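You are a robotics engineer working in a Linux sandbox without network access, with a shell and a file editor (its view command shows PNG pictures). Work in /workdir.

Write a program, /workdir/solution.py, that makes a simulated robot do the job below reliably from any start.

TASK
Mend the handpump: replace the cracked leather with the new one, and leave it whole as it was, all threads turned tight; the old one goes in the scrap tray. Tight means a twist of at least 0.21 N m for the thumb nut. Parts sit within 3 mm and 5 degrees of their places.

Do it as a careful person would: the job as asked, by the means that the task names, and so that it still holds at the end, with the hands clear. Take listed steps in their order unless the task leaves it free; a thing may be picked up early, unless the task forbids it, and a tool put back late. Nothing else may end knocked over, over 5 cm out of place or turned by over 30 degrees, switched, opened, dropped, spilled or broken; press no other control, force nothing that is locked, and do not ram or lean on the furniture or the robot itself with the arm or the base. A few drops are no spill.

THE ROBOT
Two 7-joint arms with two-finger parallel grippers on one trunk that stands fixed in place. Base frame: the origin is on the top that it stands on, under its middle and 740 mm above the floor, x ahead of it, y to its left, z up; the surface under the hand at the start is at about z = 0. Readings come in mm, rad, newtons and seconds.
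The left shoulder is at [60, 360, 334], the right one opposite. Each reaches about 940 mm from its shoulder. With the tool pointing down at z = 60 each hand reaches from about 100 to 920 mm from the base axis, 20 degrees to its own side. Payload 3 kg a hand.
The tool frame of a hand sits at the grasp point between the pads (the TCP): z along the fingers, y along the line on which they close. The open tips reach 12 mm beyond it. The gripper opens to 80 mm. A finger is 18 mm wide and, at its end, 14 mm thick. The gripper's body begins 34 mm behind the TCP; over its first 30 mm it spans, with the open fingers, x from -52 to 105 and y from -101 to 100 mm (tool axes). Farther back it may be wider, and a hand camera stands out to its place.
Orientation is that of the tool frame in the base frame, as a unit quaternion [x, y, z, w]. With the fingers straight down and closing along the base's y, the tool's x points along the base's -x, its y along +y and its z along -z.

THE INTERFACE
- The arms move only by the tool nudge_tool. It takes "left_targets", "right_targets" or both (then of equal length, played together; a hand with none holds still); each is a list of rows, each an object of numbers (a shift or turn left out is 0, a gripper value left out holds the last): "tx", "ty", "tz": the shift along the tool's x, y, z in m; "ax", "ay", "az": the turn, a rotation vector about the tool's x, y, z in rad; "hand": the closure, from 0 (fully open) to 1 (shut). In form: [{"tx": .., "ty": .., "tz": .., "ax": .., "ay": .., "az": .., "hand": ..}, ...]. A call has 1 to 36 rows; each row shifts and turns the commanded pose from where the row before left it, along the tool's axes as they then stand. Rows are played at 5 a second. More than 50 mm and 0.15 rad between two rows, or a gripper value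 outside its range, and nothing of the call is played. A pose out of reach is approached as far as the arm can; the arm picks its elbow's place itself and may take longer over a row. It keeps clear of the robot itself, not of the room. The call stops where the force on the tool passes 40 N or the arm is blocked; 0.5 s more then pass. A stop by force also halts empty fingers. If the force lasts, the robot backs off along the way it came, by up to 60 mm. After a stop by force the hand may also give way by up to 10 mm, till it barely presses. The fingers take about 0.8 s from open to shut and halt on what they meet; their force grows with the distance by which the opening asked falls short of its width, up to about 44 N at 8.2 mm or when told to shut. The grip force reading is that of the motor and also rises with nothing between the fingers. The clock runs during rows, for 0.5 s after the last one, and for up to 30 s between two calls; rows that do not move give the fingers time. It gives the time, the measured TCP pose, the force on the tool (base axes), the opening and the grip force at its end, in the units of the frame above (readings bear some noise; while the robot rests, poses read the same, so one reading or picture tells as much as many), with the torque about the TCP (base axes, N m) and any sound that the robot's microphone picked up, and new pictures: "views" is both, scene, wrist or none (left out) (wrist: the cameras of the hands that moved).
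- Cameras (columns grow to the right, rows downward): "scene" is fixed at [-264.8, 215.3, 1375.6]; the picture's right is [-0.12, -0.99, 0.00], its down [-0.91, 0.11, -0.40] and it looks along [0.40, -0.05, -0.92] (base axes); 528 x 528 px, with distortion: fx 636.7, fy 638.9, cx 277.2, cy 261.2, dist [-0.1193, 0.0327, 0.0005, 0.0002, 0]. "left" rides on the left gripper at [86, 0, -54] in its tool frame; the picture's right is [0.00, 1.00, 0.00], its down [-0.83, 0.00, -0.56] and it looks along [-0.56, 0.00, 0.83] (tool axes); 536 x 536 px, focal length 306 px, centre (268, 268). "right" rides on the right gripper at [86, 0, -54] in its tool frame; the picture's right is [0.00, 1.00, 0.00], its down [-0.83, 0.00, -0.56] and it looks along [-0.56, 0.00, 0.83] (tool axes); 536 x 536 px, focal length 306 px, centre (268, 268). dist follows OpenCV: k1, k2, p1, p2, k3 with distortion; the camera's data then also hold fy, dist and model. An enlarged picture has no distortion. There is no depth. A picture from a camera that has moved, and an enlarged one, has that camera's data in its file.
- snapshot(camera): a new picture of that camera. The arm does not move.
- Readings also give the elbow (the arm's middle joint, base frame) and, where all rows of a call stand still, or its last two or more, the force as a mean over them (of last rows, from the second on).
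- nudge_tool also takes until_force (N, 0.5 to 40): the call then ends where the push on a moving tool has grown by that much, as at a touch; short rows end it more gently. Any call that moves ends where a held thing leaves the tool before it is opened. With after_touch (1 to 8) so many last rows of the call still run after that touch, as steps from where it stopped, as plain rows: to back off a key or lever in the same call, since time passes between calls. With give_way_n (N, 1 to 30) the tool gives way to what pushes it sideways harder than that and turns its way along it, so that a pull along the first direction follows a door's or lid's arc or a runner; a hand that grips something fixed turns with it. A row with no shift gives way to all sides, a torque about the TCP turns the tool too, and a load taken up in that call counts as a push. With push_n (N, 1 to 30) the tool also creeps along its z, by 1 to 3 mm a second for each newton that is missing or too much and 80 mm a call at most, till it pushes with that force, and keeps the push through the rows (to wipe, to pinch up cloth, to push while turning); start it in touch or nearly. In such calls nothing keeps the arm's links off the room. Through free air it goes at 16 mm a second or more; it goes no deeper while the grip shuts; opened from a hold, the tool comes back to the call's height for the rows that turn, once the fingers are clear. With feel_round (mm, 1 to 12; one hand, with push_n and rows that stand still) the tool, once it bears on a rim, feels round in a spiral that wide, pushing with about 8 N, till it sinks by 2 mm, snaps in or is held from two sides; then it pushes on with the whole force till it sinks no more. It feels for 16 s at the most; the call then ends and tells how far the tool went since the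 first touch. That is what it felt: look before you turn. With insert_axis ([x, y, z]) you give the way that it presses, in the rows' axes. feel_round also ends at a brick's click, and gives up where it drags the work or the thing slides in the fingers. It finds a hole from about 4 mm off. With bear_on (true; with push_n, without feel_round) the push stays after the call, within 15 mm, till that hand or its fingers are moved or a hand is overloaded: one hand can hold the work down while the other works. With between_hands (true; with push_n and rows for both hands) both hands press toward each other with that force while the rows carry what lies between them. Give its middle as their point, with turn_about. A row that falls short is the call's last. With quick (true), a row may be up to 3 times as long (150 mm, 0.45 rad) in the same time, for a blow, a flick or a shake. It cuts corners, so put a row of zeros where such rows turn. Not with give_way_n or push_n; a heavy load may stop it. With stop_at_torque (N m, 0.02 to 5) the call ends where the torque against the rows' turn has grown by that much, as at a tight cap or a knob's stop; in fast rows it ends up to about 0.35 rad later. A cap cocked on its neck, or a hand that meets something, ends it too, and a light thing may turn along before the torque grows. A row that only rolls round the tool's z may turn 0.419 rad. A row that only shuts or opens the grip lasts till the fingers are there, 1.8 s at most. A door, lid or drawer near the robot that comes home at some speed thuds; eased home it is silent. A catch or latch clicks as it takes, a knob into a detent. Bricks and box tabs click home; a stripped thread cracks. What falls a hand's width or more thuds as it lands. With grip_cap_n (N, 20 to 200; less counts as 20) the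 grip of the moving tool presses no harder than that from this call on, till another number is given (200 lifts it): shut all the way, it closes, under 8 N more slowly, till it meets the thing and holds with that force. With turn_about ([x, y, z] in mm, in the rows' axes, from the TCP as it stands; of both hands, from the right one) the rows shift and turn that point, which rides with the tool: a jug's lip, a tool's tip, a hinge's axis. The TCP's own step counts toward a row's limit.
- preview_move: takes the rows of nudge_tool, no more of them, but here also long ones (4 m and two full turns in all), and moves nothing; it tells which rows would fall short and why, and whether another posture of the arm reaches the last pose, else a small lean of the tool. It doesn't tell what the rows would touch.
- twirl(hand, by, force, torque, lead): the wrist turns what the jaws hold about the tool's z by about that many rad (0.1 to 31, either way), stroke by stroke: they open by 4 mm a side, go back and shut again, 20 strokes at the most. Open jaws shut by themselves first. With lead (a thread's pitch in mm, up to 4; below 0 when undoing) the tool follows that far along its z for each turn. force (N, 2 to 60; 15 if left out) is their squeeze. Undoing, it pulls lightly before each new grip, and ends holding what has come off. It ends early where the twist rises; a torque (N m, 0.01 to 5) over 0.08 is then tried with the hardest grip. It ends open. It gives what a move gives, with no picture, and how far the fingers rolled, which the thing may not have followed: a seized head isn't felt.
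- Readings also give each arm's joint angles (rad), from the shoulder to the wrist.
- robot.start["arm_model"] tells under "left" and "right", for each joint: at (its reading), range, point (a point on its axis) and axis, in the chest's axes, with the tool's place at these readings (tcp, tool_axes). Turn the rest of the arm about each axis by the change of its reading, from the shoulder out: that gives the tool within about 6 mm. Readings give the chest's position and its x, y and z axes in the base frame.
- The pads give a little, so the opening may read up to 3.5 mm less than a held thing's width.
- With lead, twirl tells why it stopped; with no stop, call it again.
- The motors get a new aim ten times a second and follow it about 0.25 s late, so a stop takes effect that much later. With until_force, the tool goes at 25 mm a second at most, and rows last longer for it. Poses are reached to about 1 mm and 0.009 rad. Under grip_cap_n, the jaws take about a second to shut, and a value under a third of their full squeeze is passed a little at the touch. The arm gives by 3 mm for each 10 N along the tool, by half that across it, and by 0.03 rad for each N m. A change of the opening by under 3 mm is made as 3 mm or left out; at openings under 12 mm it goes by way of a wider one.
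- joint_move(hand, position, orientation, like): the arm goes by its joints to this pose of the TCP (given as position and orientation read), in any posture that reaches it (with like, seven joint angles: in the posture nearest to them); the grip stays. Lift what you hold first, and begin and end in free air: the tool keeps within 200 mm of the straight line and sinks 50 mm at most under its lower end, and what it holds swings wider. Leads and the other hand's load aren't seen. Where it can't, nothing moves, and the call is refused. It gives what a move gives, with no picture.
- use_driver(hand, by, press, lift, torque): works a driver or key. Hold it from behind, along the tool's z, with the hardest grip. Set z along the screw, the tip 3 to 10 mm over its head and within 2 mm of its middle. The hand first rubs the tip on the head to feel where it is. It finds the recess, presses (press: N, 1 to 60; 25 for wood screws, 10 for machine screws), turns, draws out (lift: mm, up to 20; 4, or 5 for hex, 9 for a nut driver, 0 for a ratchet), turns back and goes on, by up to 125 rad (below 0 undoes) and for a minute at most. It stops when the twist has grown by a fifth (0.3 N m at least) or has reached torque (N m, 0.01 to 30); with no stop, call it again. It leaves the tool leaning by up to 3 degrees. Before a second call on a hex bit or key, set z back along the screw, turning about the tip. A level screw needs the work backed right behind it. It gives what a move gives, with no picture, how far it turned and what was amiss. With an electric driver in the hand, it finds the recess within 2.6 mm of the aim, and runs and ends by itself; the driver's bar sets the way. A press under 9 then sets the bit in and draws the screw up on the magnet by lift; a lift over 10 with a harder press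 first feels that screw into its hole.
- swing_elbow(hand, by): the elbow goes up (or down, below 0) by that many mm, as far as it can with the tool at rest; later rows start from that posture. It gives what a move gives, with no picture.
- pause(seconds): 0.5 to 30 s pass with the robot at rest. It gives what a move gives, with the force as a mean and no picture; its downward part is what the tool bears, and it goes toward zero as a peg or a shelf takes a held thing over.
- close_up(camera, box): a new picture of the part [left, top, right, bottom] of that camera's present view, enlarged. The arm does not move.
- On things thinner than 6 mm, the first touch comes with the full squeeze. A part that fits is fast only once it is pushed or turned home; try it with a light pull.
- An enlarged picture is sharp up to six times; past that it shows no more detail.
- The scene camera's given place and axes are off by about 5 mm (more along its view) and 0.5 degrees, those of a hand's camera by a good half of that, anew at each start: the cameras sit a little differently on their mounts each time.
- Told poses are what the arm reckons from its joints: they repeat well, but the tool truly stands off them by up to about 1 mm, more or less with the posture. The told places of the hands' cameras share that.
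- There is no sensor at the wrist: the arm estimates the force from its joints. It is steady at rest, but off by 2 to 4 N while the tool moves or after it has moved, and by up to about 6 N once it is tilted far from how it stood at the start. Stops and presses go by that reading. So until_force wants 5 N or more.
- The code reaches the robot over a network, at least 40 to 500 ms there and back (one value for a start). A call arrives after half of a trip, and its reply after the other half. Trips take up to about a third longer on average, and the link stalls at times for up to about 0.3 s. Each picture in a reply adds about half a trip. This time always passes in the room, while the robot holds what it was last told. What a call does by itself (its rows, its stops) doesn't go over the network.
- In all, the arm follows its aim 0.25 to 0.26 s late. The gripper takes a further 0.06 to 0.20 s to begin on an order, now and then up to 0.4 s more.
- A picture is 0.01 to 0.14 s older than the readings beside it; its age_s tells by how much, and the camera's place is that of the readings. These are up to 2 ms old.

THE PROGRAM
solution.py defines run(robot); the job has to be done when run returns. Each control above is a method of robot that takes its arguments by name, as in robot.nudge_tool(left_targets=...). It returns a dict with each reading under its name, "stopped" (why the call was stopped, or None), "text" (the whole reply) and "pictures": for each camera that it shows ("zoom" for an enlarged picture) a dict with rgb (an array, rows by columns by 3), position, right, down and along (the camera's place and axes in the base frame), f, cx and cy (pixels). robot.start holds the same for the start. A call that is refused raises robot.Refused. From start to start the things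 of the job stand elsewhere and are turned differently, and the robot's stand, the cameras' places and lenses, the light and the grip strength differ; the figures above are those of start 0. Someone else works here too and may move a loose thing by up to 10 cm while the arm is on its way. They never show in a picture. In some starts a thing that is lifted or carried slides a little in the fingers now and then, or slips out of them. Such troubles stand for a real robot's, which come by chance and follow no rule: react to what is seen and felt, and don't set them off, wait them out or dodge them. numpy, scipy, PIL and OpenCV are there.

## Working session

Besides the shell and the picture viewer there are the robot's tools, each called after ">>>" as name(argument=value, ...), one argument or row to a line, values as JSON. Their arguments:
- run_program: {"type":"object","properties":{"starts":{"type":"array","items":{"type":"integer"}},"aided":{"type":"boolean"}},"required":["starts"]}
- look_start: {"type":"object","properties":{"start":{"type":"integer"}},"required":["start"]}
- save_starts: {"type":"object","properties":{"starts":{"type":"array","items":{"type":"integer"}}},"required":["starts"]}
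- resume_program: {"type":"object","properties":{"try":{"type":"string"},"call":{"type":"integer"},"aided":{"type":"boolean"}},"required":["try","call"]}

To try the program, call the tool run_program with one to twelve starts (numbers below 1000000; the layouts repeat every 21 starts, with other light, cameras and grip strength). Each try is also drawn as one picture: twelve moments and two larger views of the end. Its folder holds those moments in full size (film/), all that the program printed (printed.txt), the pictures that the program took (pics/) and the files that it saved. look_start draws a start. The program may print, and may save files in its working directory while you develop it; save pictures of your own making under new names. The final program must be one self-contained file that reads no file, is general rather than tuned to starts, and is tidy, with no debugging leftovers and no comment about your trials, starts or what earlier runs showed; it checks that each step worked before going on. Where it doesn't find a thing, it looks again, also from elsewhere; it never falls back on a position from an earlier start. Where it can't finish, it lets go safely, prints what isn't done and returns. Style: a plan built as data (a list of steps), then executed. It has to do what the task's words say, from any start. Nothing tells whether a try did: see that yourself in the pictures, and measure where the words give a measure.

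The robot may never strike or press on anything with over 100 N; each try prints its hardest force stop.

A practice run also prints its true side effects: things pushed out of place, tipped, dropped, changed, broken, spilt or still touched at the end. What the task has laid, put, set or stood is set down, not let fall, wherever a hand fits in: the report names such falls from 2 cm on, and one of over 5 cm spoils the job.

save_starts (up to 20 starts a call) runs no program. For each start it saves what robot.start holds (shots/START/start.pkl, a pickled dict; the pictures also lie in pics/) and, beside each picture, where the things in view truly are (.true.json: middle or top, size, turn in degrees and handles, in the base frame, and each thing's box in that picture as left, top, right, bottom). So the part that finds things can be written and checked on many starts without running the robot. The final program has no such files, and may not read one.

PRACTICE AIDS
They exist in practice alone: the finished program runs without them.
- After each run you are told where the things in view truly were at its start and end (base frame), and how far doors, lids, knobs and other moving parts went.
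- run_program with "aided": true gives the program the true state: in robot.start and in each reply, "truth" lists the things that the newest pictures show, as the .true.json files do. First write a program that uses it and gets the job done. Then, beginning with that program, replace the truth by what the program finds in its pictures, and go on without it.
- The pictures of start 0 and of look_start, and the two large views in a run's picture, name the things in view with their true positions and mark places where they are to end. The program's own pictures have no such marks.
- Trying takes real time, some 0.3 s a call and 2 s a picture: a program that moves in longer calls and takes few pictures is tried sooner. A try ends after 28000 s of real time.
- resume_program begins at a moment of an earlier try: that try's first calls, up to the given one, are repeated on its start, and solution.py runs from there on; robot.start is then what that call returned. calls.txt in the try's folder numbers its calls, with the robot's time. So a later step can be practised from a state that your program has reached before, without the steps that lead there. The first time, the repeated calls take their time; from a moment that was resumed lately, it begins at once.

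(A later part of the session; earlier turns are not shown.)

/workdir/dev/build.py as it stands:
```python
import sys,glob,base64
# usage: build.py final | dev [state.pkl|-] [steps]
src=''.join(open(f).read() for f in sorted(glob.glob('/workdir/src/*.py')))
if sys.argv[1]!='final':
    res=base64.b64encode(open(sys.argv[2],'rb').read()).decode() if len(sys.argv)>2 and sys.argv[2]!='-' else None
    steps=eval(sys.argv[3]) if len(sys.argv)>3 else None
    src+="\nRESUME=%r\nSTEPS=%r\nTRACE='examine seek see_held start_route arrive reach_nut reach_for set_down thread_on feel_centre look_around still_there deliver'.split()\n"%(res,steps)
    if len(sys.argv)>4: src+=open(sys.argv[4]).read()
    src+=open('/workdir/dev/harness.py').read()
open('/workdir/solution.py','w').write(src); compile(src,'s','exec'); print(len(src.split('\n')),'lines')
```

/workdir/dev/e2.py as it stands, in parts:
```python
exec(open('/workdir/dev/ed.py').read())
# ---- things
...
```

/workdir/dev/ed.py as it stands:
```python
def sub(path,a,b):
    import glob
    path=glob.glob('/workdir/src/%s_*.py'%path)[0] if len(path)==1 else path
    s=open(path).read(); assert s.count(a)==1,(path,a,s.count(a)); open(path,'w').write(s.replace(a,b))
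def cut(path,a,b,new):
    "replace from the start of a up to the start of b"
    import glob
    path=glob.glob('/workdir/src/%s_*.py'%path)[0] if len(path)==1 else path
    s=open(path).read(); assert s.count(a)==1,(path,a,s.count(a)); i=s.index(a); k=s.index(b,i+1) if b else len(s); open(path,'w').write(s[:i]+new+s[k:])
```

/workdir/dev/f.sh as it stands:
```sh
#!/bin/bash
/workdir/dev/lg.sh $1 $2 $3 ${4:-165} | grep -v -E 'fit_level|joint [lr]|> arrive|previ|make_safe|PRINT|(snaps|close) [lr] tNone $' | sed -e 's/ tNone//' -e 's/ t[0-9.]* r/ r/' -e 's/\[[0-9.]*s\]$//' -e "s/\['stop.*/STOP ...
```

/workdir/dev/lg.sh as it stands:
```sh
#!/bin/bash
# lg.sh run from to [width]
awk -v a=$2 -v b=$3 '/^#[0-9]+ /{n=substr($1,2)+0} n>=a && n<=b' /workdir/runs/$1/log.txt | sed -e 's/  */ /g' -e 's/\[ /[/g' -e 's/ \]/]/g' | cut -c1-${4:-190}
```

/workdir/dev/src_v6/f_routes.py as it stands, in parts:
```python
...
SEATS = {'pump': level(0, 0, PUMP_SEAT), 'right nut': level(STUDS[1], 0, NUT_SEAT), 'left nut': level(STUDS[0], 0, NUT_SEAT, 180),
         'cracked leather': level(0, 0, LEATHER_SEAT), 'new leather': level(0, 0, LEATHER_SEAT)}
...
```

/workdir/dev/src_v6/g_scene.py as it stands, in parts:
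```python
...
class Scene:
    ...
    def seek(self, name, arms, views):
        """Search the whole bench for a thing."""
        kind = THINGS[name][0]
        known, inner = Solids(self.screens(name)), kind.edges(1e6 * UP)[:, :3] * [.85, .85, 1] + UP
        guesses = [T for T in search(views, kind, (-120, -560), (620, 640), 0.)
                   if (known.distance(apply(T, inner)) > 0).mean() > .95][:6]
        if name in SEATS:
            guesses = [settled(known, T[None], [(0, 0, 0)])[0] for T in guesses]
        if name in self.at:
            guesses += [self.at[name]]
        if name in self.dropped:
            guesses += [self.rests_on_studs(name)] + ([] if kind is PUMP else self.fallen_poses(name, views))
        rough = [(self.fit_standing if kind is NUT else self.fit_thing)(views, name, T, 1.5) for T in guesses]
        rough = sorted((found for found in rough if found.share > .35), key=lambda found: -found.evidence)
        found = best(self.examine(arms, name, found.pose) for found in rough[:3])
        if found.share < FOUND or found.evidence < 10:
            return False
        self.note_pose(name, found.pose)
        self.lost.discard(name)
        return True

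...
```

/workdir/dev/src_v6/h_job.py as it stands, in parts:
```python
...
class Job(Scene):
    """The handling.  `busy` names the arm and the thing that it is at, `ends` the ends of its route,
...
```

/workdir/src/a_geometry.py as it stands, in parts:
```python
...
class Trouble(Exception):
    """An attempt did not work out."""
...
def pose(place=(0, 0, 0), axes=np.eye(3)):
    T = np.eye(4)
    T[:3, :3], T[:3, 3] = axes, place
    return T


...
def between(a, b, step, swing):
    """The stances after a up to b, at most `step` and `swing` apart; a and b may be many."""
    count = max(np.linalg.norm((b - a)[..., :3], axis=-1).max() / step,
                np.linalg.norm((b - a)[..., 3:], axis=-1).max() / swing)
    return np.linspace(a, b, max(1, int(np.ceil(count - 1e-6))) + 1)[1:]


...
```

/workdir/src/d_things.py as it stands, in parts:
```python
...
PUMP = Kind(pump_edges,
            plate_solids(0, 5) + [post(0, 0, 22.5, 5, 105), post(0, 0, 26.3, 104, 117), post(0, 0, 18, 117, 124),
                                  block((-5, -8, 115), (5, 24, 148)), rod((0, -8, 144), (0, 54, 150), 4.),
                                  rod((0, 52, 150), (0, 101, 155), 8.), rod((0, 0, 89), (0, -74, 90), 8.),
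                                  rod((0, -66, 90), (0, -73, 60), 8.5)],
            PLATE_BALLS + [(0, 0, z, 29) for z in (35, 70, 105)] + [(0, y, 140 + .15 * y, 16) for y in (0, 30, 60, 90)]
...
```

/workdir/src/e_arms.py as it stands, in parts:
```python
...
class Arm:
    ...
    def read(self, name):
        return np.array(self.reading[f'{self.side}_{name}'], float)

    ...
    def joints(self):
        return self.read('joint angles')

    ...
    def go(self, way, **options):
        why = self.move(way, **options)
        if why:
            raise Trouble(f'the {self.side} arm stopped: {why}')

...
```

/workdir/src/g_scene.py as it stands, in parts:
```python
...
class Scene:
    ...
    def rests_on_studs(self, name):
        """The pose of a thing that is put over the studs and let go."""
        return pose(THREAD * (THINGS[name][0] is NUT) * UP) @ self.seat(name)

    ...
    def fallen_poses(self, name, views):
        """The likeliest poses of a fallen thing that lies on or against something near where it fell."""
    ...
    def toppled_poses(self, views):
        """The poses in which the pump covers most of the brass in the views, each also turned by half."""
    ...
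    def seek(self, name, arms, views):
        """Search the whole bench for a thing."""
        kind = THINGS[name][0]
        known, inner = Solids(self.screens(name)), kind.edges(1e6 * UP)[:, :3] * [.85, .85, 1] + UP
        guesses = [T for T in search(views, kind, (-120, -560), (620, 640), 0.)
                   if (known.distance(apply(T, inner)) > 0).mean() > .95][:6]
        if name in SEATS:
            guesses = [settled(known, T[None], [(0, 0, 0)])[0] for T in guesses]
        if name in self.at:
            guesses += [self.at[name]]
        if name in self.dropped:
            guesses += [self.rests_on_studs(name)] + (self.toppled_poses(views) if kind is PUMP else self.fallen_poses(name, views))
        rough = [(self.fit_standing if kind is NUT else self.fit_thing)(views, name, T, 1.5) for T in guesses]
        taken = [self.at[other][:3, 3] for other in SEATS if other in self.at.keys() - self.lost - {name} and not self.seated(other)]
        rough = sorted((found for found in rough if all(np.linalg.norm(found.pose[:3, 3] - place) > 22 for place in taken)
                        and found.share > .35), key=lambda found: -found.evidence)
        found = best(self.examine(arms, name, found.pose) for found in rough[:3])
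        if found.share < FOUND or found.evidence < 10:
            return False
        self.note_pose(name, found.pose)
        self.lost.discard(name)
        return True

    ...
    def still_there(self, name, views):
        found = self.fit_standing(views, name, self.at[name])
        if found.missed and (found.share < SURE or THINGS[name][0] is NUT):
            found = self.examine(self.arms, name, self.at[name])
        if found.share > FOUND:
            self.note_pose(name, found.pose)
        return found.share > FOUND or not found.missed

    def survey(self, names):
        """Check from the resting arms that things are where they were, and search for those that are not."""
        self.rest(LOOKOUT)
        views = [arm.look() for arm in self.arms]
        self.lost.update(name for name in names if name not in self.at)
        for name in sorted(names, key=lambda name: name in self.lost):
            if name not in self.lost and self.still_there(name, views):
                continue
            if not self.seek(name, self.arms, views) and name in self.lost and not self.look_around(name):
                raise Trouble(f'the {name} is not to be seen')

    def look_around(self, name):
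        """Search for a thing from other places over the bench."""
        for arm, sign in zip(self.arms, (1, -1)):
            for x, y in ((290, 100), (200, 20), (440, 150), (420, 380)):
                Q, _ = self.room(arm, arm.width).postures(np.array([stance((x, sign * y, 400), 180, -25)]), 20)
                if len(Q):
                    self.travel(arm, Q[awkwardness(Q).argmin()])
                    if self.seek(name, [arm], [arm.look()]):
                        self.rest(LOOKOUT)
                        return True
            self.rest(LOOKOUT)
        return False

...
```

```bash
cd /workdir; cat > /tmp/e1.py <<'EOF'
exec(open('dev/ed.py').read())
sub('g','''            guesses += [self.rests_on_studs(name)] + (self.toppled_poses(views) if kind is PUMP else self.fallen_poses(name, views))
''','''            guesses += [self.rests_on_studs(name)] + ([] if kind is PUMP else self.fallen_poses(name, views))
        if kind is PUMP:
            guesses += self.toppled_poses(views)
''')
cut('g','''            if name not in self.lost and self.still_there(name, views):''','''    def look_around(''','''            if name not in self.lost and self.still_there(name, views):
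                continue
            if self.seek(name, self.arms, views) or name not in self.lost:
                continue
            if name in SEATS and name in self.at:
                self.dropped.add(name)
            if not self.seek(name, self.arms, views) and not self.look_around(name):
                raise Trouble(f'the {name} is not to be seen')

''')
EOF
python3 /tmp/e1.py
cat > dev/drop.py <<'EOF'

DROPS = {'pump': [6, 9], 'new leather': [8], 'cracked leather': [7]}
_deliver = Job.deliver
def deliver(self, arm, name, source, goal):
    if _S.get('step') in DROPS.get(name, []):
        DROPS[name].remove(_S['step'])
        rng = np.random.default_rng(int(abs(arm.pose[:3, 3].sum() + arm.joints.sum()) * 1e4))
        way = [source.lifted, source.over, source.via, goal.over]
        passed = [s for leg in range(1, len(way)) for s in between(way[leg - 1], way[leg], 18., 6.)]
        arm.go(passed[:1 + int(len(passed) * rng.random() ** 1.3)] + [min(arm.width + 14, 80)], step=18.1, swing=6.1)
        arm.go([0., 0.])
        raise Trouble('TEST DROP of the ' + name)
    return _deliver(self, arm, name, source, goal)
Job.deliver = deliver
EOF
python3 dev/build.py dev - 10 dev/drop.py
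export OMP_NUM_THREADS=1; (nohup python3 dev/t5.py $(seq 0 10) > /tmp/p1 2>&1 & nohup python3 dev/t5.py $(seq 11 20) > /tmp/p2 2>&1 &) ; sleep 1
```

```text
1958 lines
```

>>> run_program(
  starts=[80,81,82,83,84,85,86,87,88,89,90,91],
  aided=true,
)

```text
start 80: the program ran to its end; ended at 1520 s after 691 calls; force stops 0; side effects: none; picture: runs/033_start80/film.png
truly, at the start (base frame, mm): new leather middle [7.0, -177.0, 11.0], turned -53.0 degrees; brass pump middle [147.0, -20.0, 156.0], turned -90.0 degrees; thumb nut middle [136.0, 42.0, 89.0], turned -90.0 degrees; thumb nut middle [136.0, -82.0, 89.0], turned -90.0 degrees; scrap top [278.0, 275.0, 4.0], turned -79.0 degrees; pump leaflet middle [387.0, -370.0, 133.0], turned -99.0 degrees
truly, at the end (base frame, mm): new leather middle [136.0, -21.0, 81.0], turned -90.0 degrees; brass pump middle [147.0, -21.0, 156.0], turned -90.0 degrees; thumb nut middle [362.0, 68.0, 13.0], turned -178.0 degrees; thumb nut middle [180.0, -210.0, 11.0], turned 11.0 degrees; cracked leather middle [281.0, 276.0, 15.0], turned -78.0 degrees; scrap top [277.0, 276.0, 4.0], turned -79.0 degrees; pump leaflet middle [387.0, -370.0, 133.0], turned -99.0 degrees
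#253 lift off the pump: TEST DROP of the pump
#254 the jaws do not hold the pump
#255 the jaws do not hold the pump
#323 put the cracked leather in the scrap tray: TEST DROP of the cracked leather
#324 the jaws do not hold the cracked leather
#325 the jaws do not hold the cracked leather
#420 the left arm does not get there
#459 the left arm does not get there
#478 lay the new leather on the base: TEST DROP of the new leather
#479 the jaws do not hold the new leather
#480 the jaws do not hold the new leather
#592 put the pump back: TEST DROP of the pump
#593 the jaws do not hold the pump
#594 the jaws do not hold the pump
#691 Done. Twist in N m:

start 81: the program ran to its end; ended at 1060 s after 486 calls; force stops 0; side effects: rp worn was dropped, not set down; picture: runs/033_start81/film.png
truly, at the start (base frame, mm): new leather middle [173.0, -226.0, 11.0], turned -79.0 degrees; brass pump middle [197.0, 30.0, 156.0], turned -90.0 degrees; thumb nut middle [186.0, 92.0, 89.0], turned -90.0 degrees; thumb nut middle [186.0, -32.0, 89.0], turned -90.0 degrees; cracked leather middle [186.0, 30.0, 81.0], turned -90.0 degrees; scrap top [366.0, 209.0, 4.0], turned -92.0 degrees; pump leaflet middle [477.0, -202.0, 133.0], turned -75.0 degrees; scrap tray middle [366.0, 209.0, 16.0], turned -92.0 degrees
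truly, at the end (base frame, mm): new leather middle [173.0, -226.0, 11.0], turned -79.0 degrees; brass pump middle [324.0, -266.0, 82.0], turned -144.0 degrees; thumb nut middle [208.0, 241.0, 11.0], turned -120.0 degrees; thumb nut middle [268.0, -411.0, 11.0], turned -121.0 degrees; cracked leather middle [291.0, 84.0, 14.0], turned -68.0 degrees; scrap top [367.0, 209.0, 4.0], turned -92.0 degrees; pump leaflet middle [478.0, -202.0, 133.0], turned -75.0 degrees
#120 lay the right nut aside: the left arm stopped: stopped in row 14 (left hand): the held thing left the tool; the commanded pose is now the measured one
#121 the jaws do not hold the right nut
#122 the jaws do not hold the right nut
#301 lift off the pump: TEST DROP of the pump
#302 the jaws do not hold the pump
#303 the jaws do not hold the pump
#338 put the cracked leather in the scrap tray: TEST DROP of the cracked leather
#339 the jaws do not hold the cracked leather
#340 the jaws do not hold the cracked leather
#363 put the cracked leather in the scrap tray: neither arm has a way to carry the cracked leather
#377 put the cracked leather in the scrap tray: neither arm has a way to carry the cracked leather
#391 put the cracked leather in the scrap tray: neither arm has a way to carry the cracked leather
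#405 put the cracked leather in the scrap tray: neither arm has a way to carry the cracked leather
#419 put the cracked leather in the scrap tray: neither arm has a way to carry the cracked leather
#433 put the cracked leather in the scrap tray: neither arm has a way to carry the cracked leather
#447 put the cracked leather in the scrap tray: neither arm has a way to carry the cracked leather
#461 put the cracked leather in the scrap tray: neither arm has a way to carry the cracked leather
#475 put the cracked leather in the scrap tray: neither arm has a way to carry the cracked leather
#486 Not done: put the cracked leather in the scrap tray; lay the new leather on the base; put the pump back

start 82: the program ran to its end; ended at 1672 s after 828 calls; force stops 0; side effects: none; picture: runs/033_start82/film.png
truly, at the start (base frame, mm): new leather middle [226.0, -304.0, 11.0], turned 153.0 degrees; brass pump middle [197.0, -70.0, 156.0], turned -90.0 degrees; thumb nut middle [186.0, -8.0, 89.0], turned -90.0 degrees; thumb nut middle [186.0, -132.0, 89.0], turned -90.0 degrees; scrap top [228.0, 203.0, 4.0], turned -57.0 degrees; pump leaflet middle [499.0, -307.0, 133.0], turned -98.0 degrees
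truly, at the end (base frame, mm): new leather middle [226.0, -304.0, 11.0], turned 153.0 degrees; brass pump middle [210.0, 190.0, 54.0], turned -116.0 degrees; thumb nut middle [330.0, -2.0, 11.0], turned -11.0 degrees; thumb nut middle [331.0, -180.0, 11.0], turned -68.0 degrees; cracked leather middle [186.0, -70.0, 81.0], turned -90.0 degrees; pump leaflet middle [499.0, -307.0, 133.0], turned -98.0 degrees
#258 lift off the pump: TEST DROP of the pump
#259 the jaws do not hold the pump
#260 the jaws do not hold the pump
#316 lift off the pump: the pump is not to be seen
#362 lift off the pump: the pump is not to be seen
#416 lift off the pump: the pump is not where it was
#480 lift off the pump: the pump is not where it was
#540 lift off the pump: the pump is not where it was
#605 lift off the pump: the pump is not where it was
#664 lift off the pump: the pump is not where it was
#722 lift off the pump: the pump is not where it was
#779 lift off the pump: the pump is not where it was
#828 Not done: lift off the pump; put the cracked leather in the scrap tray; lay the new leather on the base; put the pump back

start 83: the program ran to its end; ended at 1343 s after 650 calls; force stops 0; side effects: rp worn was dropped, not set down; picture: runs/033_start83/film.png
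truly, at the start (base frame, mm): new leather middle [89.0, -156.0, 11.0], turned 143.0 degrees; brass pump middle [197.0, 30.0, 156.0], turned -90.0 degrees; thumb nut middle [186.0, 92.0, 89.0], turned -90.0 degrees; thumb nut middle [186.0, -32.0, 89.0], turned -90.0 degrees; cracked leather middle [186.0, 30.0, 81.0], turned -90.0 degrees; scrap top [290.0, 234.0, 4.0], turned -62.0 degrees; pump leaflet middle [465.0, -239.0, 133.0], turned -98.0 degrees; scrap tray middle [290.0, 234.0, 16.0], turned -62.0 degrees
truly, at the end (base frame, mm): new leather middle [89.0, -156.0, 11.0], turned 143.0 degrees; brass pump middle [279.0, -306.0, 82.0], turned -120.0 degrees; thumb nut middle [420.0, 60.0, 11.0], turned -118.0 degrees; thumb nut middle [241.0, -149.0, 11.0], turned -84.0 degrees; cracked leather middle [274.0, 87.0, 14.0], turned -69.0 degrees; scrap top [310.0, 243.0, 4.0], turned -53.0 degrees; pump leaflet middle [511.0, -256.0, 133.0], turned -107.0 degrees
#235 lift off the pump: TEST DROP of the pump
#236 the jaws do not hold the pump
#237 the jaws do not hold the pump
#310 put the cracked leather in the scrap tray: TEST DROP of the cracked leather
#311 the jaws do not hold the cracked leather
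#312 the jaws do not hold the cracked leather
#347 put the cracked leather in the scrap tray: the jaws do not hold the cracked leather
#378 put the cracked leather in the scrap tray: the jaws do not hold the cracked leather
#415 put the cracked leather in the scrap tray: the jaws do not hold the cracked leather
#451 put the cracked leather in the scrap tray: the jaws do not hold the cracked leather
#500 put the cracked leather in the scrap tray: the jaws do not hold the cracked leather
#533 put the cracked leather in the scrap tray: the jaws do not hold the cracked leather
#565 put the cracked leather in the scrap tray: the jaws do not hold the cracked leather
#598 put the cracked leather in the scrap tray: the jaws do not hold the cracked leather
#630 put the cracked leather in the scrap tray: the jaws do not hold the cracked leather
#650 Not done: put the cracked leather in the scrap tray; lay the new leather on the base; put the pump back

start 84: the program ran to its end; ended at 1336 s after 597 calls; force stops 1, the hardest at 40 N; side effects: none; picture: runs/033_start84/film.png
truly, at the start (base frame, mm): new leather middle [138.0, -95.0, 11.0], turned 149.0 degrees; brass pump middle [197.0, 80.0, 156.0], turned -90.0 degrees; thumb nut middle [186.0, 142.0, 89.0], turned -90.0 degrees; thumb nut middle [186.0, 18.0, 89.0], turned -90.0 degrees; scrap top [272.0, 355.0, 4.0], turned -116.0 degrees; pump leaflet middle [488.0, -112.0, 133.0], turned -85.0 degrees
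truly, at the end (base frame, mm): new leather middle [185.0, -85.0, 14.0], turned 176.0 degrees; brass pump middle [240.0, -272.0, 82.0], turned 95.0 degrees; thumb nut middle [330.0, 150.0, 11.0], turned -36.0 degrees; thumb nut middle [273.0, -86.0, 11.0], turned -67.0 degrees; cracked leather middle [272.0, 355.0, 15.0], turned -115.0 degrees; scrap top [272.0, 355.0, 4.0], turned -116.0 degrees
#255 the right arm does not get there
#269 lift off the pump: the left arm stopped: stopped in row 31 (left hand): the force on the tool passed its limit at 40 N (the readings are from after th
#270 the jaws do not hold the pump
#271 the jaws do not hold the pump
#307 put the cracked leather in the scrap tray: TEST DROP of the cracked leather
#308 the jaws do not hold the cracked leather
#309 the jaws do not hold the cracked leather
#346 put the cracked leather in the scrap tray: the cracked leather is not where it was
#420 lay the new leather on the base: TEST DROP of the new leather
#421 the jaws do not hold the new leather
#422 the jaws do not hold the new leather
#457 lay the new leather on the base: the jaws do not hold the new leather
#492 lay the new leather on the base: the jaws do not hold the new leather
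#513 lay the new leather on the base: neither arm has a way to carry the new leather
#525 lay the new leather on the base: neither arm has a way to carry the new leather
#537 lay the new leather on the base: neither arm has a way to carry the new leather
#552 lay the new leather on the base: neither arm has a way to carry the new leather
#564 lay the new leather on the base: neither arm has a way to carry the new leather
#576 lay the new leather on the base: neither arm has a way to carry the new leather
#588 lay the new leather on the base: neither arm has a way to carry the new leather
#597 Not done: lay the new leather on the base; put the pump back

start 85: the program ran to its end; ended at 2592 s after 1168 calls; force stops 0; side effects: none; picture: runs/033_start85/film.png
truly, at the start (base frame, mm): new leather middle [120.0, -231.0, 11.0], turned -6.0 degrees; brass pump middle [197.0, -70.0, 156.0], turned -90.0 degrees; thumb nut middle [186.0, -8.0, 89.0], turned -90.0 degrees; thumb nut middle [186.0, -132.0, 89.0], turned -90.0 degrees; cracked leather middle [186.0, -70.0, 81.0], turned -90.0 degrees; scrap top [185.0, 143.0, 4.0], turned -94.0 degrees; pump leaflet middle [518.0, -236.0, 133.0], turned -86.0 degrees
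truly, at the end (base frame, mm): new leather middle [186.0, -69.0, 81.0], turned -90.0 degrees; brass pump middle [197.0, -69.0, 156.0], turned -90.0 degrees; thumb nut middle [330.0, 89.0, 11.0], turned -91.0 degrees; thumb nut middle [254.0, -244.0, 11.0], turned -125.0 degrees; cracked leather middle [190.0, 141.0, 15.0], turned -96.0 degrees; scrap top [185.0, 143.0, 4.0], turned -94.0 degrees
#246 lift off the pump: TEST DROP of the pump
#247 the jaws do not hold the pump
#248 the jaws do not hold the pump
#293 lift off the pump: the pump did not come to rest
#301 the pump did not come to rest
#309 the pump did not come to rest
#353 put the cracked leather in the scrap tray: TEST DROP of the cracked leather
#354 the jaws do not hold the cracked leather
#355 the jaws do not hold the cracked leather
#393 put the cracked leather in the scrap tray: the cracked leather is not where it was
#419 put the cracked leather in the scrap tray: neither arm has a way to carry the cracked leather
#431 put the cracked leather in the scrap tray: neither arm has a way to carry the cracked leather
#443 put the cracked leather in the scrap tray: neither arm has a way to carry the cracked leather
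#482 there is no clear path for the arm
#483 there is no clear path for the arm
#498 put the cracked leather in the scrap tray: the cracked leather is not where it was
#540 put the cracked leather in the scrap tray: the cracked leather is not where it was
#613 the left arm does not get there
#635 the left arm does not get there
#666 lay the new leather on the base: neither arm has a way to carry the new leather
#713 lay the new leather on the base: the fingers do not get round the new leather
#754 the left arm does not get there
#777 the left arm does not get there
#809 lay the new leather on the base: neither arm has a way to carry the new leather
#894 lay the new leather on the base: TEST DROP of the new leather
#895 the jaws do not hold the new leather
#896 the jaws do not hold the new leather
#975 put the pump back: TEST DROP of the pump
#976 the jaws do not hold the pump
#977 the jaws do not hold the pump
#1021 put the pump back: the right arm stopped: stopped in row 2 (right hand): the held thing left the tool; the commanded pose is now the measured one
#1022 the jaws do not hold the pump
#1023 the jaws do not hold the pump
#1073 put the pump back: the left arm stopped: stopped in row 20 (left hand): the held thing left the tool; the commanded pose is now the measured one
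#1074 the jaws do not hold the pump
#1075 the jaws do not hold the pump
#1168 Done. Twist in N m:

start 86: the program ran to its end; ended at 1285 s after 510 calls; force stops 0; side effects: none; picture: runs/033_start86/film.png
truly, at the start (base frame, mm): new leather middle [111.0, -181.0, 11.0], turned -140.0 degrees; brass pump middle [197.0, -20.0, 156.0], turned -90.0 degrees; thumb nut middle [186.0, 42.0, 89.0], turned -90.0 degrees; thumb nut middle [186.0, -82.0, 89.0], turned -90.0 degrees; cracked leather middle [186.0, -20.0, 81.0], turned -90.0 degrees; scrap top [221.0, 189.0, 4.0], turned -78.0 degrees; pump leaflet middle [496.0, -164.0, 133.0], turned -99.0 degrees
truly, at the end (base frame, mm): new leather middle [111.0, -181.0, 11.0], turned -140.0 degrees; brass pump middle [410.0, 294.0, 82.0], turned 120.0 degrees; thumb nut middle [331.0, 40.0, 11.0], turned -147.0 degrees; thumb nut middle [240.0, -210.0, 11.0], turned -23.0 degrees; cracked leather middle [186.0, -20.0, 81.0], turned -90.0 degrees; scrap top [221.0, 189.0, 4.0], turned -78.0 degrees
#235 lift off the pump: TEST DROP of the pump
#236 the jaws do not hold the pump
#237 the jaws do not hold the pump
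#278 lift off the pump: the left arm stopped: stopped in row 14 (left hand): the held thing left the tool; the commanded pose is now the measured one
#279 the jaws do not hold the pump
#280 the jaws do not hold the pump
#380 put the cracked leather in the scrap tray: TEST DROP of the cracked leather
#381 the jaws do not hold the cracked leather
#382 the jaws do not hold the cracked leather
#403 put the cracked leather in the scrap tray: neither arm has a way to carry the cracked leather
#415 put the cracked leather in the scrap tray: neither arm has a way to carry the cracked leather
#427 put the cracked leather in the scrap tray: neither arm has a way to carry the cracked leather
#439 put the cracked leather in the scrap tray: neither arm has a way to carry the cracked leather
#451 put the cracked leather in the scrap tray: neither arm has a way to carry the cracked leather
#463 put the cracked leather in the scrap tray: neither arm has a way to carry the cracked leather
#475 put the cracked leather in the scrap tray: neither arm has a way to carry the cracked leather
#489 put the cracked leather in the scrap tray: neither arm has a way to carry the cracked leather
#501 put the cracked leather in the scrap tray: neither arm has a way to carry the cracked leather
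#510 Not done: put the cracked leather in the scrap tray; lay the new leather on the base; put the pump back

start 87: the program ran to its end; ended at 1207 s after 558 calls; force stops 0; side effects: rp worn was dropped, not set down; picture: runs/033_start87/film.png
truly, at the start (base frame, mm): new leather middle [90.0, -187.0, 11.0], turned 150.0 degrees; brass pump middle [197.0, 30.0, 156.0], turned -90.0 degrees; thumb nut middle [186.0, 92.0, 89.0], turned -90.0 degrees; thumb nut middle [186.0, -32.0, 89.0], turned -90.0 degrees; cracked leather middle [186.0, 30.0, 81.0], turned -90.0 degrees; pump leaflet middle [500.0, -216.0, 133.0], turned -80.0 degrees; scrap tray middle [331.0, 333.0, 16.0], turned -59.0 degrees
truly, at the end (base frame, mm): new leather middle [90.0, -187.0, 11.0], turned 150.0 degrees; brass pump middle [411.0, 125.0, 82.0], turned 59.0 degrees; thumb nut middle [180.0, 211.0, 11.0], turned -145.0 degrees; thumb nut middle [240.0, -151.0, 11.0], turned -85.0 degrees; cracked leather middle [349.0, 94.0, 14.0], turned -51.0 degrees; scrap top [331.0, 333.0, 4.0], turned -59.0 degrees; pump leaflet middle [503.0, -216.0, 133.0], turned -81.0 degrees
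#238 lift off the pump: TEST DROP of the pump
#239 the jaws do not hold the pump
#240 the jaws do not hold the pump
#308 put the cracked leather in the scrap tray: TEST DROP of the cracked leather
#309 the jaws do not hold the cracked leather
#310 the jaws do not hold the cracked leather
#345 put the cracked leather in the scrap tray: neither arm has a way to carry the cracked leather
#369 put the cracked leather in the scrap tray: neither arm has a way to carry the cracked leather
#393 put the cracked leather in the scrap tray: neither arm has a way to carry the cracked leather
#419 put the cracked leather in the scrap tray: neither arm has a way to carry the cracked leather
#442 put the cracked leather in the scrap tray: neither arm has a way to carry the cracked leather
#466 put the cracked leather in the scrap tray: neither arm has a way to carry the cracked leather
#490 put the cracked leather in the scrap tray: neither arm has a way to carry the cracked leather
#512 put the cracked leather in the scrap tray: neither arm has a way to carry the cracked leather
#536 put the cracked leather in the scrap tray: neither arm has a way to carry the cracked leather
#558 Not done: put the cracked leather in the scrap tray; lay the new leather on the base; put the pump back

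start 88: the program ran to its end; ended at 1526 s after 612 calls; force stops 1, the hardest at 40 N; side effects: none; picture: runs/033_start88/film.png
truly, at the start (base frame, mm): new leather middle [255.0, -247.0, 11.0], turned -87.0 degrees; brass pump middle [197.0, 30.0, 156.0], turned -90.0 degrees; thumb nut middle [186.0, 92.0, 89.0], turned -90.0 degrees; thumb nut middle [186.0, -32.0, 89.0], turned -90.0 degrees; cracked leather middle [186.0, 30.0, 81.0], turned -90.0 degrees; scrap top [360.0, 238.0, 4.0], turned -86.0 degrees; pump leaflet middle [475.0, -181.0, 133.0], turned -88.0 degrees; scrap tray middle [360.0, 238.0, 16.0], turned -86.0 degrees
truly, at the end (base frame, mm): new leather middle [186.0, 29.0, 81.0], turned -90.0 degrees; brass pump middle [276.0, -413.0, 82.0], turned -30.0 degrees; thumb nut middle [209.0, 211.0, 11.0], turned -116.0 degrees; thumb nut middle [122.0, -150.0, 11.0], turned -27.0 degrees; cracked leather middle [362.0, 236.0, 15.0], turned -86.0 degrees; scrap top [361.0, 239.0, 4.0], turned -86.0 degrees; pump leaflet middle [480.0, -182.0, 133.0], turned -89.0 degrees
#196 there is no clear path for the arm
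#241 lift off the pump: the left arm stopped: stopped in row 9 (left hand): the force on the tool passed its limit at 40 N (the readings are from after the
#242 the jaws do not hold the pump
#243 the jaws do not hold the pump
#318 put the cracked leather in the scrap tray: TEST DROP of the cracked leather
#319 the jaws do not hold the cracked leather
#320 the jaws do not hold the cracked leather
#405 lay the new leather on the base: TEST DROP of the new leather
#406 the jaws do not hold the new leather
#407 the jaws do not hold the new leather
#472 put the pump back: neither arm has a way to carry the pump
#487 put the pump back: neither arm has a way to carry the pump
#501 put the pump back: neither arm has a way to carry the pump
#515 put the pump back: neither arm has a way to carry the pump
#529 put the pump back: neither arm has a way to carry the pump
#544 put the pump back: neither arm has a way to carry the pump
#558 put the pump back: neither arm has a way to carry the pump
#572 put the pump back: neither arm has a way to carry the pump
#586 put the pump back: neither arm has a way to carry the pump
#600 put the pump back: neither arm has a way to carry the pump
#612 Not done: put the pump back

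start 89: the program ran to its end; ended at 1076 s after 496 calls; force stops 0; side effects: none; picture: runs/033_start89/film.png
truly, at the start (base frame, mm): new leather middle [-2.0, -198.0, 11.0], turned -107.0 degrees; brass pump middle [147.0, -20.0, 156.0], turned -90.0 degrees; thumb nut middle [136.0, 42.0, 89.0], turned -90.0 degrees; thumb nut middle [136.0, -82.0, 89.0], turned -90.0 degrees; cracked leather middle [136.0, -20.0, 81.0], turned -90.0 degrees; scrap top [316.0, 150.0, 4.0], turned -114.0 degrees; pump leaflet middle [427.0, -310.0, 133.0], turned -81.0 degrees; scrap tray middle [316.0, 150.0, 16.0], turned -114.0 degrees
truly, at the end (base frame, mm): new leather middle [-2.0, -198.0, 11.0], turned -107.0 degrees; brass pump middle [380.0, 394.0, 82.0], turned 60.0 degrees; thumb nut middle [94.0, 159.0, 11.0], turned -129.0 degrees; thumb nut middle [181.0, -210.0, 11.0], turned -56.0 degrees; cracked leather middle [305.0, 132.0, 15.0], turned -105.0 degrees; scrap top [324.0, 145.0, 4.0], turned -108.0 degrees; pump leaflet middle [427.0, -310.0, 133.0], turned -81.0 degrees
#272 lift off the pump: TEST DROP of the pump
#273 the jaws do not hold the pump
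#274 the jaws do not hold the pump
#358 put the cracked leather in the scrap tray: TEST DROP of the cracked leather
#359 the jaws do not hold the cracked leather
#360 the jaws do not hold the cracked leather
#382 put the cracked leather in the scrap tray: neither arm has a way to carry the cracked leather
#398 put the cracked leather in the scrap tray: neither arm has a way to carry the cracked leather
#410 put the cracked leather in the scrap tray: neither arm has a way to carry the cracked leather
#424 put the cracked leather in the scrap tray: neither arm has a way to carry the cracked leather
#437 put the cracked leather in the scrap tray: neither arm has a way to carry the cracked leather
#449 put the cracked leather in the scrap tray: neither arm has a way to carry the cracked leather
#461 put the cracked leather in the scrap tray: neither arm has a way to carry the cracked leather
#475 put the cracked leather in the scrap tray: neither arm has a way to carry the cracked leather
#487 put the cracked leather in the scrap tray: neither arm has a way to carry the cracked leather
#496 Not done: put the cracked leather in the scrap tray; lay the new leather on the base; put the pump back

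start 90: the program ran to its end; ended at 1260 s after 534 calls; force stops 0; side effects: rp worn was dropped, not set down; picture: runs/033_start90/film.png
truly, at the start (base frame, mm): new leather middle [75.0, -217.0, 11.0], turned -32.0 degrees; brass pump middle [147.0, -20.0, 156.0], turned -90.0 degrees; thumb nut middle [136.0, 42.0, 89.0], turned -90.0 degrees; thumb nut middle [136.0, -82.0, 89.0], turned -90.0 degrees; scrap top [237.0, 291.0, 4.0], turned -118.0 degrees; pump leaflet middle [398.0, -177.0, 133.0], turned -98.0 degrees; scrap tray middle [237.0, 291.0, 16.0], turned -118.0 degrees
truly, at the end (base frame, mm): new leather middle [75.0, -217.0, 11.0], turned -32.0 degrees; brass pump middle [275.0, 121.0, 82.0], turned 158.0 degrees; thumb nut middle [390.0, 149.0, 11.0], turned -89.0 degrees; thumb nut middle [270.0, 90.0, 11.0], turned 22.0 degrees; cracked leather middle [314.0, 183.0, 14.0], turned 177.0 degrees; scrap top [237.0, 293.0, 4.0], turned -118.0 degrees; pump leaflet middle [398.0, -177.0, 133.0], turned -98.0 degrees
#258 lift off the pump: TEST DROP of the pump
#259 the jaws do not hold the pump
#260 the jaws do not hold the pump
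#303 put the cracked leather in the scrap tray: TEST DROP of the cracked leather
#304 the jaws do not hold the cracked leather
#305 the jaws do not hold the cracked leather
#333 put the cracked leather in the scrap tray: the cracked leather is not where it was
#366 put the cracked leather in the scrap tray: neither arm has a way to carry the cracked leather
#388 put the cracked leather in the scrap tray: neither arm has a way to carry the cracked leather
#408 put the cracked leather in the scrap tray: neither arm has a way to carry the cracked leather
#430 put the cracked leather in the scrap tray: neither arm has a way to carry the cracked leather
#452 put the cracked leather in the scrap tray: neither arm has a way to carry the cracked leather
#474 put the cracked leather in the scrap tray: neither arm has a way to carry the cracked leather
#495 put the cracked leather in the scrap tray: neither arm has a way to carry the cracked leather
#515 put the cracked leather in the scrap tray: neither arm has a way to carry the cracked leather
#534 Not done: put the cracked leather in the scrap tray; lay the new leather on the base; put the pump back

start 91: the program ran to its end; ended at 1114 s after 486 calls; force stops 0; side effects: none; picture: runs/033_start91/film.png
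truly, at the start (base frame, mm): new leather middle [181.0, -163.0, 11.0], turned 93.0 degrees; brass pump middle [197.0, 30.0, 156.0], turned -90.0 degrees; thumb nut middle [186.0, 92.0, 89.0], turned -90.0 degrees; thumb nut middle [186.0, -32.0, 89.0], turned -90.0 degrees; cracked leather middle [186.0, 30.0, 81.0], turned -90.0 degrees; scrap top [339.0, 266.0, 4.0], turned -64.0 degrees; pump leaflet middle [369.0, -324.0, 133.0], turned -96.0 degrees; scrap tray middle [339.0, 266.0, 16.0], turned -64.0 degrees
truly, at the end (base frame, mm): new leather middle [181.0, -163.0, 11.0], turned 93.0 degrees; brass pump middle [426.0, 110.0, 82.0], turned -150.0 degrees; thumb nut middle [390.0, 29.0, 11.0], turned -147.0 degrees; thumb nut middle [568.0, 222.0, 13.0], turned -16.0 degrees; cracked leather middle [339.0, 239.0, 15.0], turned -85.0 degrees; scrap top [339.0, 265.0, 4.0], turned -64.0 degrees; pump leaflet middle [369.0, -324.0, 133.0], turned -96.0 degrees
#257 lift off the pump: TEST DROP of the pump
#258 the jaws do not hold the pump
#259 the jaws do not hold the pump
#338 put the cracked leather in the scrap tray: TEST DROP of the cracked leather
#339 the jaws do not hold the cracked leather
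#340 the jaws do not hold the cracked leather
#364 put the cracked leather in the scrap tray: neither arm has a way to carry the cracked leather
#378 put the cracked leather in the scrap tray: neither arm has a way to carry the cracked leather
#391 put the cracked leather in the scrap tray: neither arm has a way to carry the cracked leather
#405 put the cracked leather in the scrap tray: neither arm has a way to carry the cracked leather
#419 put the cracked leather in the scrap tray: neither arm has a way to carry the cracked leather
#433 put the cracked leather in the scrap tray: neither arm has a way to carry the cracked leather
#447 put the cracked leather in the scrap tray: neither arm has a way to carry the cracked leather
#461 put the cracked leather in the scrap tray: neither arm has a way to carry the cracked leather
#475 put the cracked leather in the scrap tray: neither arm has a way to carry the cracked leather
#486 Not done: put the cracked leather in the scrap tray; lay the new leather on the base; put the pump back
```

```bash
cd /workdir; mkdir -p dev/keep/033; cp -r runs/033_* dev/keep/033/; du -sh dev/keep/033; ls runs/033_start81/pics | wc -l; df -h . | tail -1; grep -c . /tmp/p1 /tmp/p2; grep -E 'FAILED|NO ROUTE|Error' /tmp/p1 /tmp/p2
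for s in 80 81 82 83 84 85 86 87 88 89 90 91; do echo "== $s"; awk '/TEST DROP|held thing left|force on the tool passed/{f=1} f&&/^#[0-9]+ (snaps|close)/{if (match($0,/(cracked|new lea|brass p)\[[^]]*\] y[-0-9]* t[0-9]*/)) {print substr($0,1,130); f=0}}' runs/033_start$s/log.txt | sed 's/ tNone//; s/snaps//'; done
```

```text
1011M	dev/keep/033
388
/dev/vda        252G  8.6G   73G  11% /
/tmp/p1:100
/tmp/p2:90
== 80
#262  l brass p[404 13 52] y-48 t65 
#333  l cracked[325 -8 11] y-121 t0 
#489  l new lea[78 -161 11] y-40 t0 
#601  l new lea[136 -21 81] y-90 t0 brass p[254 165 52] y46 t65 thumb n[362 68 13] y-178 t90 cracked[281 276 15] y-78 t
== 81
#309  l brass p[324 -266 82] y-144 t0 pump le[478 -202 133] y-75 t0 
#347  l cracked[291 84 14] y-68 t140 
== 82
#270  l brass p[210 190 54] y-116 t108 
== 83
#244  l brass p[355 -61 52] y-126 t65 pump le[511 -256 133] y-107 t0 
#320  l cracked[274 91 14] y-70 t140 
== 84
#280  l brass p[240 -272 82] y95 t0 
#316  l cracked[229 222 41] y-106 t4 
#429  l new lea[183 -86 14] y174 t140 thumb n[273 -86 11] y-67 t0 
== 85
#254  l brass p[374 -229 52] y-140 t65 
#363  l cracked[136 4 38] y-146 t11 
#905  l new lea[279 -333 11] y-55 t0 thumb n[254 -244 11] y-125 t180 
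#984  l brass p[499 252 39] y131 t115 
#1033  l brass p[497 222 42] y175 t111 
#1083  l brass p[372 367 78] y-133 t57 
== 86
#244  l brass p[350 -89 42] y-10 t111 cracked[186 -20 81] y-91 t0 
#288  l brass p[380 2 42] y28 t111 thumb n[331 40 11] y-147 t0 
== 87
#246  l brass p[247 -47 61] y-78 t96 pump le[503 -216 133] y-81 t0 
#317  l cracked[349 94 14] y-51 t3 
== 88
#251  l brass p[304 11 78] y-74 t57 pump le[480 -182 133] y-89 t0 
#328  l cracked[285 123 11] y-79 t0 
#416  l new lea[240 -172 11] y-92 t0 
== 89
#281  l brass p[127 140 39] y-151 t114 thumb n[94 159 11] y-129 t0 
#368  l cracked[305 132 15] y-105 t0 
== 90
#267  l brass p[275 121 82] y158 t0 thumb n[270 90 11] y22 t0 
#313  l cracked[314 183 14] y177 t143 
== 91
#266  l brass p[427 77 78] y-114 t57 thumb n[568 222 13] y-16 t90 
#348  l cracked[339 239 15] y-85 t0 
```

```bash
cd /workdir; F(){ sh dev/lg.sh 033_start$1 $2 $3 ${4:-170} | grep -v -E 'joint [lr]|(snaps|close) [lr] tNone $|still_there|pause|previ' | sed -e 's/ tNone//' -e 's/ t[0-9.]* r/ r/'; }; echo 86; F 86 376 403 | tail -22; echo 89; F 89 355 382 | tail -18; echo 91;  F 91 336 364 | tail -16
```

```text
86
#377 nudge r r9 [185.8 -21.1 116.1 -85.54 -0.16 0.01] e[-0.31 -0.5 -0.1] lag-0.07 F[-0.7 -1.7 -0.4] Tz-0.10 w19.7 g19 
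#378 nudge r r2 [185.6 -21.2 131.6 -85.7 -0.16 0.01] e[-0.51 -0.6 0.4] lag-0.23 F[-1.2 -1.2 0.] Tz-0.12 w19.7 g18 
#379 nudge r r4 [185.6 -21.3 184. -85.63 0.24 -0.09] e[-0.51 -0.7 0.3] lag-0.15 F[1.2 -1.1 1.7] Tz-0.11 w33.8 g0 
#380 nudge r r2 [185.6 -21.2 183.8 -85.63 0.08 -0.08] e[-0.51 -0.6 0.1] lag-0.15 F[1.1 -1.2 1.5] Tz-0.11 w0.0 g27 
 !! deliver right cracked leather End[186.11 -20.6 89.2 -85.48 0. -0.] End[221.57 189.47 23.2 -72.73 0. 0.] -> TEST DROP of the cracked leather
 PRINT put the cracked leather in the scrap tray: TEST DROP of the cracked leather
 PRINT the jaws do not hold the cracked leather
 PRINT the jaws do not hold the cracked leather
#383 nudge r r2 [185.6 -21.3 183.8 -85.63 0.08 -0.08] e[-0.51 -0.7 0.1] lag-0.15 F[1. -1.2 1.5] Tz-0.12 w44.3 g0 
#384 nudge r r8 [186.5 -20.2 254. -85.63 0.24 -0.09] e[0.39 0.4 0.3] lag-0.15 F[-0.1 -2.4 0.] Tz-0.07 w44.3 g0 
=== step 7 () after call 384
 > examine . right nut (240.0 -210.3 -0.0 y-30.0 t0.0) -> (238.1 -212.0 -0.0 y-30.0 t0.0) share 0.92 n 128 [0.1s]
 > examine . left nut (331.3 39.7 -0.0 y90.0 t0.0) -> (330.4 39.6 -0.0 y90.0 t0.0) share 0.91 n 131 [0.2s]
 > examine . cracked leather (186.3 -18.2 70.0 y-90.5 t0.0) -> (184.6 -21.8 70.0 y-90.3 t0.0) share 0.82 n 131 [0.2s]
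 > examine . cracked leather (184.8 -21.0 66.7 y-89.6 t5.5) -> (184.5 -20.9 67.6 y-89.3 t2.0) share 0.60 n 93 [0.4s]
 > examine . cracked leather (184.8 -21.9 66.1 y90.6 t1.5) -> (185.3 -22.6 66.1 y89.7 t1.5) share 0.90 n 129 [0.2s]
 > seek cracked leather . . -> True [11.4s]
=== step 7 ('cracked leather',) after call 400
 > start_route cracked leather (185.3 -22.6 66.1 y89.7 t1.5) . -> None [1.6s]
 > start_route cracked leather (185.3 -22.6 66.1 y89.7 t1.5) . -> None [1.5s]
 > start_route cracked leather (185.3 -22.6 66.1 y89.7 t1.5) . -> None [1.5s]
 PRINT put the cracked leather in the scrap tray: neither arm has a way to carry the cracked leather
89
 PRINT put the cracked leather in the scrap tray: TEST DROP of the cracked leather
 PRINT the jaws do not hold the cracked leather
 PRINT the jaws do not hold the cracked leather
#361 nudge l r2 [303.8 128.4 80.3 73.74 0.09 -0.07] e[-0.08 0.37 -0.1] lag0.22 F[-0.4 -0.7 -0.7] Tz-0.12 w44.4 g0 
#362 nudge l r8 [303.8 128.4 150.4 73.74 0.09 -0.07] e[-0.08 0.37 0.] lag0.22 F[-1.4 1.5 -1.8] Tz-0.03 w44.4 g0 
=== step 7 () after call 362
#368 snaps l cracked[305 132 15] y-105 t0 
 > examine . right nut (175.7 -207.1 -0.0 y-60.0 t0.0) -> (180.5 -208.7 -0.0 y-60.0 t0.0) share 0.91 n 126 [0.1s]
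 > examine . left nut (95.0 158.9 -0.0 y0.0 t0.0) -> (91.9 160.9 -0.0 y0.0 t0.0) share 0.88 n 124 [0.1s]
 > examine . cracked leather (303.1 131.7 -0.0 y-105.4 t0.0) -> (303.6 131.3 0.0 y-105.5 t0.0) share 0.70 n 45 [0.2s]
 > examine . cracked leather (137.4 -23.4 70.0 y-89.1 t0.0) -> (136.2 -22.4 70.0 y-89.2 t0.0) share 0.52 n 44 [0.2s]
 > examine . cracked leather (560.5 312.6 0.0 y24.7 t0.0) -> (562.0 307.6 0.0 y20.3 t0.0) share 0.27 n 12 [0.2s]
 > seek cracked leather . . -> True [11.8s]
=== step 7 ('cracked leather',) after call 379
 > start_route cracked leather (303.6 131.3 0.0 y-105.5 t0.0) . -> None [1.6s]
 > start_route cracked leather (303.6 131.3 0.0 y-105.5 t0.0) . -> None [1.4s]
 > start_route cracked leather (303.6 131.3 0.0 y-105.5 t0.0) . -> None [1.6s]
 PRINT put the cracked leather in the scrap tray: neither arm has a way to carry the cracked leather
91
#341 nudge r r2 [322.3 238.6 106.1 107.09 0.18 0.14] e[-0.24 -0.35 0.3] lag-0.13 F[-0.3 -0.7 0.8] Tz0.12 w43.8 g0 
#342 nudge r r8 [322.3 238.6 175.9 107.09 0.18 0.14] e[-0.24 -0.35 0.1] lag-0.13 F[0.3 -2. -1.3] Tz-0.05 w43.8 g0 
=== step 7 () after call 342
#348 snaps l cracked[339 239 15] y-85 t0 
 > examine . right nut (381.9 16.1 20.0 y0.0 t0.0) -> (381.7 14.5 20.0 y0.0 t0.0) share 0.71 n 51 [0.1s]
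 > examine . left nut (388.7 27.6 -0.0 y30.0 t0.0) -> (388.4 28.7 -0.0 y30.0 t0.0) share 0.88 n 100 [0.1s]
 > examine . tray (339.6 265.0 0.0 y115.8 t0.0) -> (339.0 265.6 0.0 y115.7 t0.0) share 1.00 n 60 [0.1s]
 > examine . cracked leather (333.3 233.0 4.0 y94.1 t0.0) -> (339.0 238.7 4.0 y94.1 t0.0) share 0.74 n 103 [0.2s]
 > examine . cracked leather (334.0 237.7 -0.0 y-85.8 t0.0) -> (339.8 238.5 0.0 y-85.8 t0.0) share 0.75 n 101 [0.2s]
 > examine . cracked leather (185.8 34.0 70.0 y-91.2 t0.0) -> (185.3 34.2 70.0 y-91.1 t0.0) share 0.49 n 45 [0.2s]
 > seek cracked leather . . -> True [11.4s]
=== step 7 ('cracked leather',) after call 361
 > start_route cracked leather (339.8 238.5 0.0 y-85.8 t0.0) . -> None [1.6s]
 > start_route cracked leather (339.8 238.5 0.0 y-85.8 t0.0) . -> None [1.5s]
 > start_route cracked leather (339.8 238.5 0.0 y-85.8 t0.0) . -> None [1.4s]
 PRINT put the cracked leather in the scrap tray: neither arm has a way to carry the cracked leather
```

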